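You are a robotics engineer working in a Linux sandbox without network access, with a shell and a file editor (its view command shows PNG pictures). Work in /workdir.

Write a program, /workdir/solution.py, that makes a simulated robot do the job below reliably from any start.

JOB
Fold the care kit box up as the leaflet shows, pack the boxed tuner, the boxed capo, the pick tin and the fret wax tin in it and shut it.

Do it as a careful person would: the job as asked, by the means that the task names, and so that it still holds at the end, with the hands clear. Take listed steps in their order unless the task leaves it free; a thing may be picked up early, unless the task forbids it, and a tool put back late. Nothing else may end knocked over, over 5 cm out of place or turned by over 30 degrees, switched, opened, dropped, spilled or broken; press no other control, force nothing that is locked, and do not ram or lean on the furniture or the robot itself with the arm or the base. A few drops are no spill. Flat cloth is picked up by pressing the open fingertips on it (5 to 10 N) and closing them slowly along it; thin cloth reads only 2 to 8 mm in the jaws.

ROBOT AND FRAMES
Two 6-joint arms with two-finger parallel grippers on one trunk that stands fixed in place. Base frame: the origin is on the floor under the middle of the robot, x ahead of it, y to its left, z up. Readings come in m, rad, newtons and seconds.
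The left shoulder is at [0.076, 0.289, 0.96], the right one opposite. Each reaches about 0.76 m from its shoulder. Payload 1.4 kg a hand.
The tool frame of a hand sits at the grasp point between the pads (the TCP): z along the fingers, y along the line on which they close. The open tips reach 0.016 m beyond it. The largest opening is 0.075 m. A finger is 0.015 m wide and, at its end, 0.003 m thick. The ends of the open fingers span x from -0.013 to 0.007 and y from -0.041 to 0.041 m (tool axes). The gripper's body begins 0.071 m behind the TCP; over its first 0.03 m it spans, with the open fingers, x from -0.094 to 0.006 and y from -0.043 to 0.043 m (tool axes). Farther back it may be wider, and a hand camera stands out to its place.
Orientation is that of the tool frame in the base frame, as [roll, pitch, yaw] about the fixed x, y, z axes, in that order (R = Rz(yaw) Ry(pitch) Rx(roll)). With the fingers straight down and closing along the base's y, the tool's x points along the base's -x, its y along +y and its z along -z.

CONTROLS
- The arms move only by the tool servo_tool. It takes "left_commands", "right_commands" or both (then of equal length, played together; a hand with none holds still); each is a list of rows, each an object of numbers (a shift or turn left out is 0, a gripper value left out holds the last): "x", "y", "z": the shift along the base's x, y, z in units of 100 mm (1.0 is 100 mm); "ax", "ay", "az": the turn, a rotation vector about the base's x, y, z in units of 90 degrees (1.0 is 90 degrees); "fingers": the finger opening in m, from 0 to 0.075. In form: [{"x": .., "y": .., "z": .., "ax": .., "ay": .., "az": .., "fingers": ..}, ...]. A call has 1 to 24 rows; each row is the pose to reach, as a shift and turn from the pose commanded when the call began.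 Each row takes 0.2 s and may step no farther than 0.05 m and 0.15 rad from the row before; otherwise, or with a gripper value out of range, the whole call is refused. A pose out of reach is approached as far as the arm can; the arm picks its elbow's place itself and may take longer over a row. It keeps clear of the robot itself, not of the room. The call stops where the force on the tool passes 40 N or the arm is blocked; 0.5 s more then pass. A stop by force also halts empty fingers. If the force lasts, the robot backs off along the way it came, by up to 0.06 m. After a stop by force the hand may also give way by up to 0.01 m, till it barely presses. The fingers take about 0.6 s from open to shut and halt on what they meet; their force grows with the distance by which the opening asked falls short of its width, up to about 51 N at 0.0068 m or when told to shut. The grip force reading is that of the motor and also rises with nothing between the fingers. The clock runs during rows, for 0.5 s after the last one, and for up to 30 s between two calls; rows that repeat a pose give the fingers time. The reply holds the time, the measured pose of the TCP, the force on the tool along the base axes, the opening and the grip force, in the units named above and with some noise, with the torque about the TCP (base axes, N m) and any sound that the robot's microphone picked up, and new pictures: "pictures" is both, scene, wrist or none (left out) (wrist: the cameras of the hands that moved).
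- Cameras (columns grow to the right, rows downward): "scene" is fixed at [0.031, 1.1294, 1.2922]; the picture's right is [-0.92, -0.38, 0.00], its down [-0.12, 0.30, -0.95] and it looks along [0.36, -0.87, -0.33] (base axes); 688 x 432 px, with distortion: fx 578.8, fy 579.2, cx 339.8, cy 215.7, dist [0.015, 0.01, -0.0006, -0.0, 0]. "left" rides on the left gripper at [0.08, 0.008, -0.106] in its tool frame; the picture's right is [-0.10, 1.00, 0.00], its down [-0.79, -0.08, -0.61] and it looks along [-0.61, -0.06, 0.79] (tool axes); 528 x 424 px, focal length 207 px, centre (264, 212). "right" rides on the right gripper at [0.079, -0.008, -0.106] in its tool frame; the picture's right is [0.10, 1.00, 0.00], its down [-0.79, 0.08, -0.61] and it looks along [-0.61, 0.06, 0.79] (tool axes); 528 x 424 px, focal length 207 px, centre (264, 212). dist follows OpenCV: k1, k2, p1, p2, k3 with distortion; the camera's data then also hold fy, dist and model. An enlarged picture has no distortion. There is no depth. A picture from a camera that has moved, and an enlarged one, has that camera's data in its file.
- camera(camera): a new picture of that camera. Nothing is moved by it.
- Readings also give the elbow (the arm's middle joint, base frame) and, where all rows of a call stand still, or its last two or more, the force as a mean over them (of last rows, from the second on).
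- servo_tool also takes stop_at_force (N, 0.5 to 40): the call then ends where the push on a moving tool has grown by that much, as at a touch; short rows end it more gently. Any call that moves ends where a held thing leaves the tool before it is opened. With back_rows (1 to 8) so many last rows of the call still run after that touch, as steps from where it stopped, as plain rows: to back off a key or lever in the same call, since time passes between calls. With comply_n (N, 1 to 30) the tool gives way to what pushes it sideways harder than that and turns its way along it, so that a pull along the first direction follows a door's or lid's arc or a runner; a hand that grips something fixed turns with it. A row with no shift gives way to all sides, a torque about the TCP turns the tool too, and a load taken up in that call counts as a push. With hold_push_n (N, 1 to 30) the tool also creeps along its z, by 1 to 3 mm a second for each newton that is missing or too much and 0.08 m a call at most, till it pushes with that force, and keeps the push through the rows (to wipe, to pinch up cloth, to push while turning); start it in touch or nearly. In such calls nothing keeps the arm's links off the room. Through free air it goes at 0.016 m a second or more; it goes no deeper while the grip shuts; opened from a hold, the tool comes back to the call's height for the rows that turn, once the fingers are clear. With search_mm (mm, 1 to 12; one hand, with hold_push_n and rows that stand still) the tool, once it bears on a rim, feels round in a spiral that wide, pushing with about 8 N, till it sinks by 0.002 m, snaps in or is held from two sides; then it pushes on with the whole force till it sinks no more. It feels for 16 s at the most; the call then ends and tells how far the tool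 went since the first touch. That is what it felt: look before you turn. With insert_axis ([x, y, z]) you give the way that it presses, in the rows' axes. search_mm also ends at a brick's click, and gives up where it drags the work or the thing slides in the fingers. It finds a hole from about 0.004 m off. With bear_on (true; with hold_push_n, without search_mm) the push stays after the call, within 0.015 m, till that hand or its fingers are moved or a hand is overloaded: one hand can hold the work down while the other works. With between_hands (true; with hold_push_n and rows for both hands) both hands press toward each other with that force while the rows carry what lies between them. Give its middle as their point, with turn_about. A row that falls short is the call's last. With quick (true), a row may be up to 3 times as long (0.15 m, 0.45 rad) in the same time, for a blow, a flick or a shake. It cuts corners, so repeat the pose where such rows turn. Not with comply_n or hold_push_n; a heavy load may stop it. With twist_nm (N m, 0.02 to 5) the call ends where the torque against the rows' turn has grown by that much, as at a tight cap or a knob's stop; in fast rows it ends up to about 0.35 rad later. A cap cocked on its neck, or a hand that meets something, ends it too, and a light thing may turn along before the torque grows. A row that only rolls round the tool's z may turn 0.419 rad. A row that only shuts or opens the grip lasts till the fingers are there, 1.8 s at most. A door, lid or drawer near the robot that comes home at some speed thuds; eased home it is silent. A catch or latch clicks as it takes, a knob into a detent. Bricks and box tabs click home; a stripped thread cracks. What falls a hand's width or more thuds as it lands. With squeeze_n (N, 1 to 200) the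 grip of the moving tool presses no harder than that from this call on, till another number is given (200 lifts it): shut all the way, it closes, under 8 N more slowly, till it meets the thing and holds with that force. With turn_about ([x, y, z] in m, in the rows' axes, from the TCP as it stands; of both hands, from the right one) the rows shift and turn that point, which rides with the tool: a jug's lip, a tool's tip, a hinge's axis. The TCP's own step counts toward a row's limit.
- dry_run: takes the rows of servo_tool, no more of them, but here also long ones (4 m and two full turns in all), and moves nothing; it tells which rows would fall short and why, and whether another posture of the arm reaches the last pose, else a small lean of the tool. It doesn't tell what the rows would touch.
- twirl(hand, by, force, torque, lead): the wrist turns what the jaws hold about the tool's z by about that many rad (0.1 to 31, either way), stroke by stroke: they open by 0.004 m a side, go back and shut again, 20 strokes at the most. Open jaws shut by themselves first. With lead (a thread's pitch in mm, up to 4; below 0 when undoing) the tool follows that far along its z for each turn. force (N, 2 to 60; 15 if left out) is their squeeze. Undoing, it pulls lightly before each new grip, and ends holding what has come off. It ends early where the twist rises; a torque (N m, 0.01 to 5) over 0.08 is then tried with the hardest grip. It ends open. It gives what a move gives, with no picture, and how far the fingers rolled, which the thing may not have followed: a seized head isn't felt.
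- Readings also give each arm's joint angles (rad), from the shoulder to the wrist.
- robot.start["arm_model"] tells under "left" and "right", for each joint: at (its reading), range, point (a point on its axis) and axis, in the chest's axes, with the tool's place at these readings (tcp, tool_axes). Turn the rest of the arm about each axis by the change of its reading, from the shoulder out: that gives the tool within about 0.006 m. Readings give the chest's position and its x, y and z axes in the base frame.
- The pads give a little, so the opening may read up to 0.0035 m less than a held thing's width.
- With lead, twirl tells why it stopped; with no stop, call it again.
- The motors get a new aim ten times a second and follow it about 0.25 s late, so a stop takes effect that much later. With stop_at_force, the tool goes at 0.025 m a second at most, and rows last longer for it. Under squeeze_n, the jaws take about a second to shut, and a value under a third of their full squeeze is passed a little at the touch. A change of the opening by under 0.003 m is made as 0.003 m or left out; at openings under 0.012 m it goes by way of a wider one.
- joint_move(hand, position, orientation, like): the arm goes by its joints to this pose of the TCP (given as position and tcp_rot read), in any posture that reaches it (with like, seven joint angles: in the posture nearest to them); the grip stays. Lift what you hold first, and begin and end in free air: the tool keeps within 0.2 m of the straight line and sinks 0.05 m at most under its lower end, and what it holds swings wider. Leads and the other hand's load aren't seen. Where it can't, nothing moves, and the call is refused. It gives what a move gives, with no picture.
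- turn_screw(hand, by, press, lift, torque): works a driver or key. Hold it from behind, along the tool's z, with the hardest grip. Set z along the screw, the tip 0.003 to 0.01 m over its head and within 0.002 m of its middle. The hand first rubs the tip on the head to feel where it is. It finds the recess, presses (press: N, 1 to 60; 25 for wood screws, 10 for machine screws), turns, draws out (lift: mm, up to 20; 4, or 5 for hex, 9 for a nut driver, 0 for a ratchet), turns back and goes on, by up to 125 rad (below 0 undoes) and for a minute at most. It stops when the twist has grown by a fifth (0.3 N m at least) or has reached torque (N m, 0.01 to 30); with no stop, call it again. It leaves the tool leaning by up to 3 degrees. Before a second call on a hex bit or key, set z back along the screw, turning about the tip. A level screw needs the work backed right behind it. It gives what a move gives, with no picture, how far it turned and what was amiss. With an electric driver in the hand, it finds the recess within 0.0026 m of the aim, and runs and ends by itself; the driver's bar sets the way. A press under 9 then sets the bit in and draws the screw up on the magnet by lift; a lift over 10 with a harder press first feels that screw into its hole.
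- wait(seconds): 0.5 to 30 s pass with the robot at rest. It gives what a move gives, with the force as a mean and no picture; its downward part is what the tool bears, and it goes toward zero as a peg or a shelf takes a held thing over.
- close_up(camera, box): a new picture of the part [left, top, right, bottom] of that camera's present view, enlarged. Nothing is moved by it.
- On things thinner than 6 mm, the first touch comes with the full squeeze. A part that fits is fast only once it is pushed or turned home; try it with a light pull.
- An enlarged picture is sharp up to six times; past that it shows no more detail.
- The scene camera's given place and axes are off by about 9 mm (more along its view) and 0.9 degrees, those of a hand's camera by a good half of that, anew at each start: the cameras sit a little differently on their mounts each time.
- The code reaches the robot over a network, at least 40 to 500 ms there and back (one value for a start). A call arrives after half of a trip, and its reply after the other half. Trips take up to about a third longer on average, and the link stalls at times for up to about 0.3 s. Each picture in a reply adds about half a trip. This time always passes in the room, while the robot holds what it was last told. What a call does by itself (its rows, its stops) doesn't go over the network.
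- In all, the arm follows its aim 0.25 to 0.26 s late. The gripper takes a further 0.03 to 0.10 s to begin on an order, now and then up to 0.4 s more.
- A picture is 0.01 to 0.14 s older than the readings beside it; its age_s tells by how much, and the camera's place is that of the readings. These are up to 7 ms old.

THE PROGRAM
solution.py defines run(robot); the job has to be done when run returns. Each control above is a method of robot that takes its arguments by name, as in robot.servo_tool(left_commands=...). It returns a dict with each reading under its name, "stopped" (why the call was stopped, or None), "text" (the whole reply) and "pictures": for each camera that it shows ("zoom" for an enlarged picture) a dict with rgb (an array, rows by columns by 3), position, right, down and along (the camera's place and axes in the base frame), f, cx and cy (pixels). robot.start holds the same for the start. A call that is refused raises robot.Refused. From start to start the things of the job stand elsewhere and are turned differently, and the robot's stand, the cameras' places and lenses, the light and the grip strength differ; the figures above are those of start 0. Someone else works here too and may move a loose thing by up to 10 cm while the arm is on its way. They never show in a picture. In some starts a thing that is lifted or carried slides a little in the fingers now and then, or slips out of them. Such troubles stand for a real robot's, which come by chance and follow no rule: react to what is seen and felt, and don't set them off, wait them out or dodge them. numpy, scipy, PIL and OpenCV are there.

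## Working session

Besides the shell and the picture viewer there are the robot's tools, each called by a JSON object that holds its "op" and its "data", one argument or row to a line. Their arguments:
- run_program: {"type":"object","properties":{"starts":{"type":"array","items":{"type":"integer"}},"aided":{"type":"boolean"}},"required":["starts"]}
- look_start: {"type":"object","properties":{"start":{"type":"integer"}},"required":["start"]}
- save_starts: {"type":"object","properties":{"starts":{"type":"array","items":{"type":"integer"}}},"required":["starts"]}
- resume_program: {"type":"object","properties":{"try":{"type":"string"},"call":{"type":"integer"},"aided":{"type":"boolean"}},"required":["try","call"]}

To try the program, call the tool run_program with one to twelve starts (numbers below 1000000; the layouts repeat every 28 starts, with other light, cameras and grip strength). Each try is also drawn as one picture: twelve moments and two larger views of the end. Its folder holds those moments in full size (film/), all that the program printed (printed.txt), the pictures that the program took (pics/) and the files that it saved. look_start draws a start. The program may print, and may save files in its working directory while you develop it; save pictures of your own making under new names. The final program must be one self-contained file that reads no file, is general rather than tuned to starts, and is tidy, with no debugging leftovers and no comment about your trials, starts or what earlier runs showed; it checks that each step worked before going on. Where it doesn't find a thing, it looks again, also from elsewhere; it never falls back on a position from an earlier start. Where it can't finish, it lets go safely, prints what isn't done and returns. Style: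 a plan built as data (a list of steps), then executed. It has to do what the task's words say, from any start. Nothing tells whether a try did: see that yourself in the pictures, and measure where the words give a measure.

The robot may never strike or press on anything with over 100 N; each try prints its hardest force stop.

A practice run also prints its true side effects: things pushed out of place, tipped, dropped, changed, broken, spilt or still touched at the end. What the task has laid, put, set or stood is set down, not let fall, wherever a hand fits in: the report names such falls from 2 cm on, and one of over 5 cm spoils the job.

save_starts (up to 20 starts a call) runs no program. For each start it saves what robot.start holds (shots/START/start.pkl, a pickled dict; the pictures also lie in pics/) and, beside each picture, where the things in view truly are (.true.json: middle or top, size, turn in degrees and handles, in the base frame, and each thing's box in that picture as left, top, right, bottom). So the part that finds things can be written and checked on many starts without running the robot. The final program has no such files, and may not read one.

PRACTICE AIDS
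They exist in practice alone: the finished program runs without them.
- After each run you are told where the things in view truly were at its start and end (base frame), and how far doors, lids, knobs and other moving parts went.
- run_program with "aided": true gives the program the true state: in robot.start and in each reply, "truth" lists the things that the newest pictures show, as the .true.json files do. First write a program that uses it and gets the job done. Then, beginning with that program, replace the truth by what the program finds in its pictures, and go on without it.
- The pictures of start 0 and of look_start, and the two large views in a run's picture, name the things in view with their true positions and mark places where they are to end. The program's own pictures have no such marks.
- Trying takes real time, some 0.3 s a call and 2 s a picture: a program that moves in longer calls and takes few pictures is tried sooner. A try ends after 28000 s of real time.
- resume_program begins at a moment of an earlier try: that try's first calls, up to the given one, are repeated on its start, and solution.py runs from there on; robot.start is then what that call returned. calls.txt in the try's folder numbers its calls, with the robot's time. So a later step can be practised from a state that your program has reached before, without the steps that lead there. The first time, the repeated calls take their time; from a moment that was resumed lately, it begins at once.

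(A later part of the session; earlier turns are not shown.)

View /tmp/pack.png

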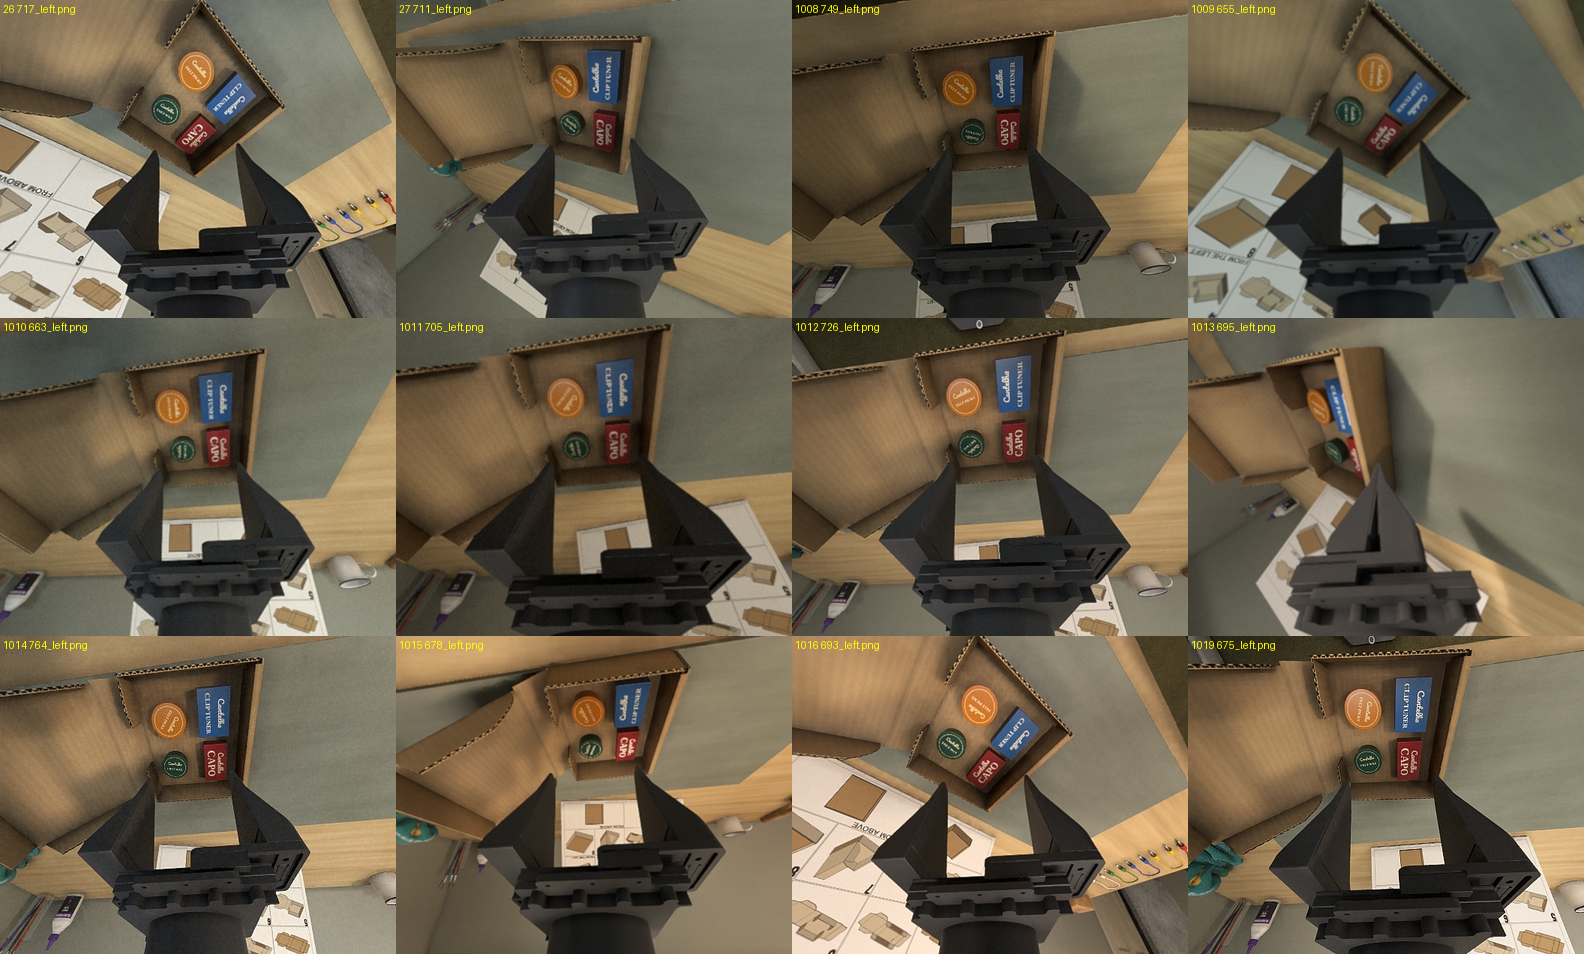

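View /tmp/last.png

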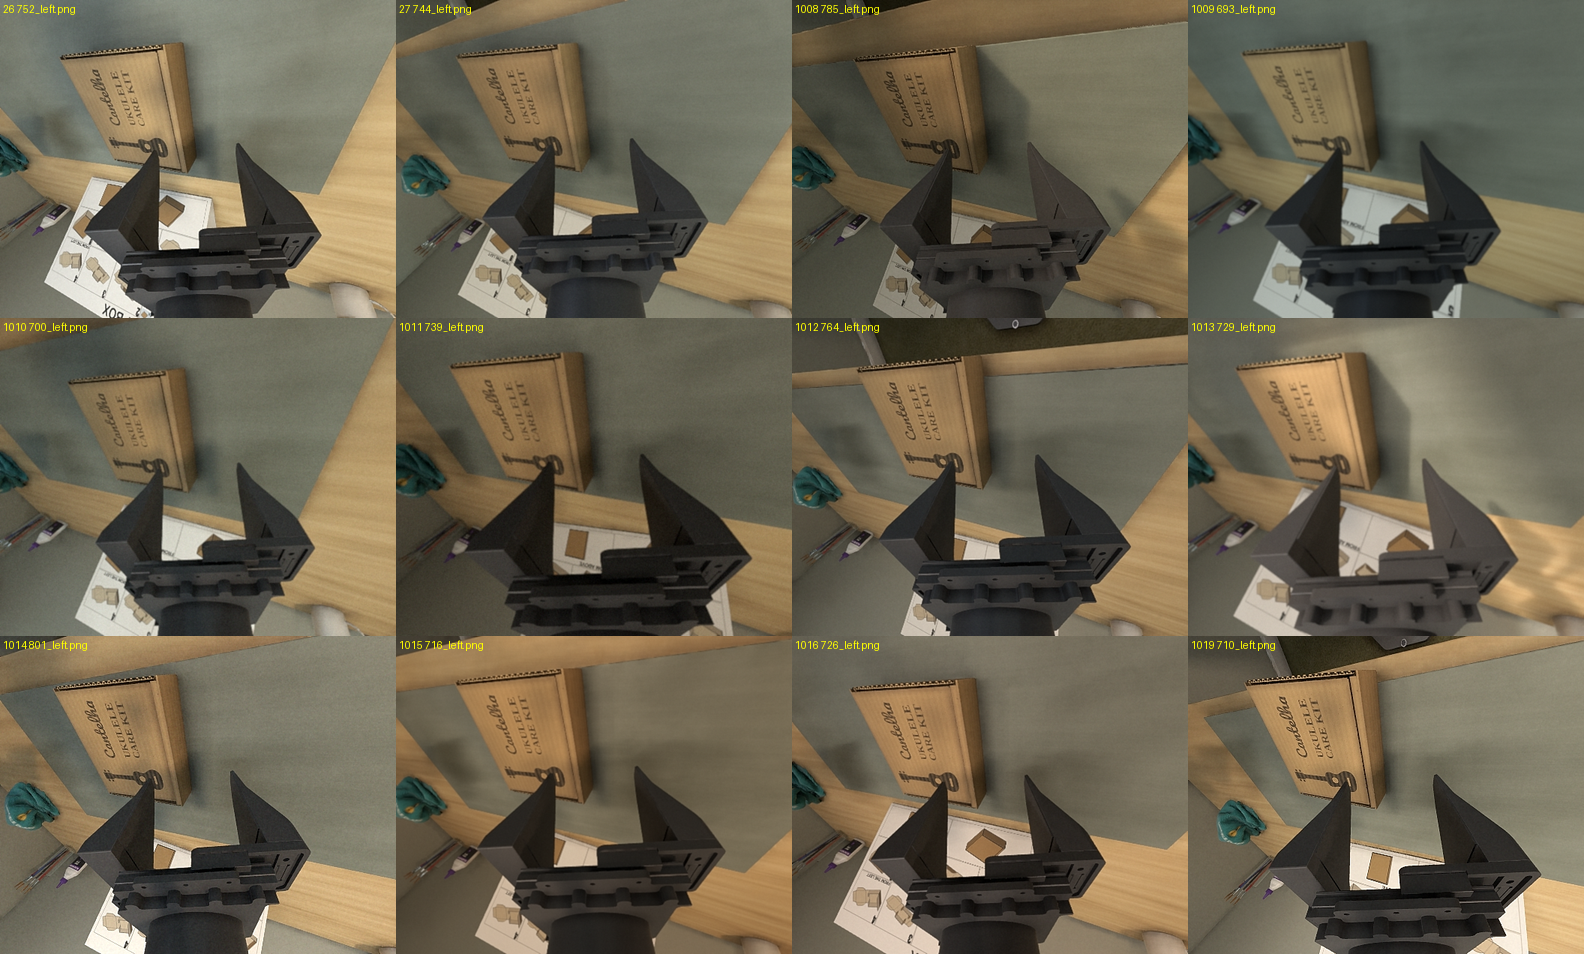

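```bash
cd /workdir; md5sum solution.py runs/120_start26/solution.py runs/119_start14/solution.py; echo "--- forbidden words"; grep -nEi "open\(|pickle|truth|cheat|debug|imwrite|imread|\.save|np\.load|start [0-9]|trial|earlier run|TODO|FIXME|time\.sleep" solution.py; echo "--- imports"; grep -nE "^\s*(import|from) " solution.py; echo "--- prints"; grep -n "print(" solution.py; echo "--- logs"; for d in runs/119_start* runs/120_start*; do grep -v "^The box is folded" $d/printed.txt | cut -c1-110 | sed "s|^|$(basename $d): |"; done; echo "--- done lines"; cat runs/119_start*/printed.txt runs/120_start*/printed.txt | grep -c "^The box is folded"; echo '--- plan'; sed -n '/^PLAN/,$p' solution.py
```

```text
9e7dd99dc6ead077e97d8394408b02a0  solution.py
9e7dd99dc6ead077e97d8394408b02a0  runs/120_start26/solution.py
9e7dd99dc6ead077e97d8394408b02a0  runs/119_start14/solution.py
--- forbidden words
--- imports
3:import copy
4:import heapq
5:import itertools
6:from collections import namedtuple
7:from contextlib import suppress
9:import cv2
10:import numpy as np
11:from scipy.spatial import ConvexHull
12:from scipy.spatial.distance import cdist
13:from scipy.spatial.transform import Rotation, Slerp
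--- prints
2519:            print(f'{step.what}: {trouble}')
2531:        print(f'the hands are not clear: {trouble}')
2532:    print('Not done: ' + ', '.join(step.what for step in left) if left else 'The box is folded, packed and shut.')
--- logs
119_start14: start the lid flap: stopped in row 3 (right hand): the force on the tool passed its limit at 40 N (the reading
119_start15: pack the pick tin: the pick tin is not between the fingers
119_start17: start the inner wall: stopped in row 3 (left hand): the force on the tool passed its limit at 40 N (the readin
119_start21: pack the pick tin: the pick tin is not between the fingers
119_start24: start the far wing: stopped in row 2 (right hand): the force on the tool passed its limit at 40 N (the reading
119_start24: pack the pick tin: the pick tin is not between the fingers
120_start1011: start the near wing: stopped in row 3 (right hand): the force on the tool passed its limit at 40 N (the readin
120_start1011: pack the boxed capo: stopped in row 7 (left hand): the held thing left the tool; the commanded pose is now the
120_start1012: clear the way: stopped in row 4 (left hand): the held thing left the tool; the commanded pose is now the measu
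120_start1013: clear the way: the pick tin is not between the fingers
120_start1014: clear the way: the boxed tuner is not between the fingers
--- done lines
24
--- plan
PLAN = [
    Step('find the blank', None, find_blank, (), 3),
    Step('find the goods', None, find_goods, (), 3),
    Step('clear the way', None, clear_way, (), 6),
    Step('start the inner wall', 'out', pry, ('I',), 10),
    Step('start the near side', 'out', pry, ('N',), 10),
    Step('fold the near side up', 'out', fold_over, ('N',), 5),
    Step('start the far side', 'home', pry, ('F',), 10),
    Step('fold the far side up', 'home', fold_over, ('F',), 5),
    Step('fold the far front ear in', 'home', fold_ear, ('FF',), 5),
    Step('fold the near front ear in', 'home', fold_ear, ('NF',), 5),
    Step('fold the far back ear in', 'home', fold_ear, ('FB',), 5),
    Step('fold the near back ear in', 'home', fold_ear, ('NB',), 5),
    Step('stand the far side up', 'home', set_upright, ('F',), 3),
    Step('stand the near side up', 'home', set_upright, ('N',), 3),
    Step('roll the front wall over', 'home', roll_front, (), 8),
    Step('start the near wing', 'out', pry, ('NW',), 10),
    Step('fold the near wing up', 'out', fold_over, ('NW',), 5),
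    Step('start the far wing', 'home', pry, ('FW',), 10),
    Step('fold the far wing up', 'home', fold_over, ('FW',), 5),
    Step('start the lid flap', 'home', pry, ('LF',), 10),
    Step('fold the lid flap up', 'home', fold_over, ('LF',), 5),
    Step('start the back wall', 'home', start_back, (), 4),
    Step('raise the back wall', 'home', raise_back, (), 4),
    *(Step(f'pack the {name}', 'home', pack, (name,), 7) for name in SLOTS),
    Step('check the packing', 'home', check_packing, (), 4),
    Step('shut the lid', 'home', shut, (), 5),
]


def let_go(job):
    """Sets down what is held, takes the load off the card, and draws both hands back."""
    rig = job.rig
    if job.load:
        put_back(job)
    for h in SIDE:
        with suppress(Trouble):
            if rig.pose(h)[0][2] < 0.93:
                rig.withdraw(h)
    for h in [*SIDE] * 2:
        with suppress(Trouble):
            job.park(h)
    for h in SIDE:
        if not job.is_parked(h):
            rig.by_joints(h, parked(h))


def carry_out(job, step):
    """Tries a step till its check passes; after a trouble the hands let go and the box is looked at anew."""
    troubled = False
    job.chosen = []
    job.shunned = []
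    for _ in range(step.tries):
        try:
            if troubled:
                let_go(job)
                if job.board:
                    job.inspect()
            troubled = False
            if step.station:
                keep_station(job, step.station)
            if step.action(job, *step.arguments):
                return True
        except (Trouble, ValueError, job.rig.robot.Refused) as trouble:
            print(f'{step.what}: {trouble}')
            troubled = True
            job.shunned += job.chosen
    return False


def run(robot):
    job = Job(robot)
    left = list(itertools.dropwhile(lambda step: carry_out(job, step), PLAN))
    try:
        let_go(job)
    except (Trouble, ValueError, robot.Refused) as trouble:
        print(f'the hands are not clear: {trouble}')
    print('Not done: ' + ', '.join(step.what for step in left) if left else 'The box is folded, packed and shut.')
```

```bash
cd /workdir; for s in 1011 1012; do echo == $s; grep -n -i -B2 -A2 "left the tool" runs/120_start$s/calls.txt | cut -c1-260; done; head -3 runs/120_start1011/calls.txt | cut -c1-260
```

```text
== 1011
== 1012
1 2.2 s servo_tool
2 3.2 s joint_move
3 7.8 s servo_tool
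```

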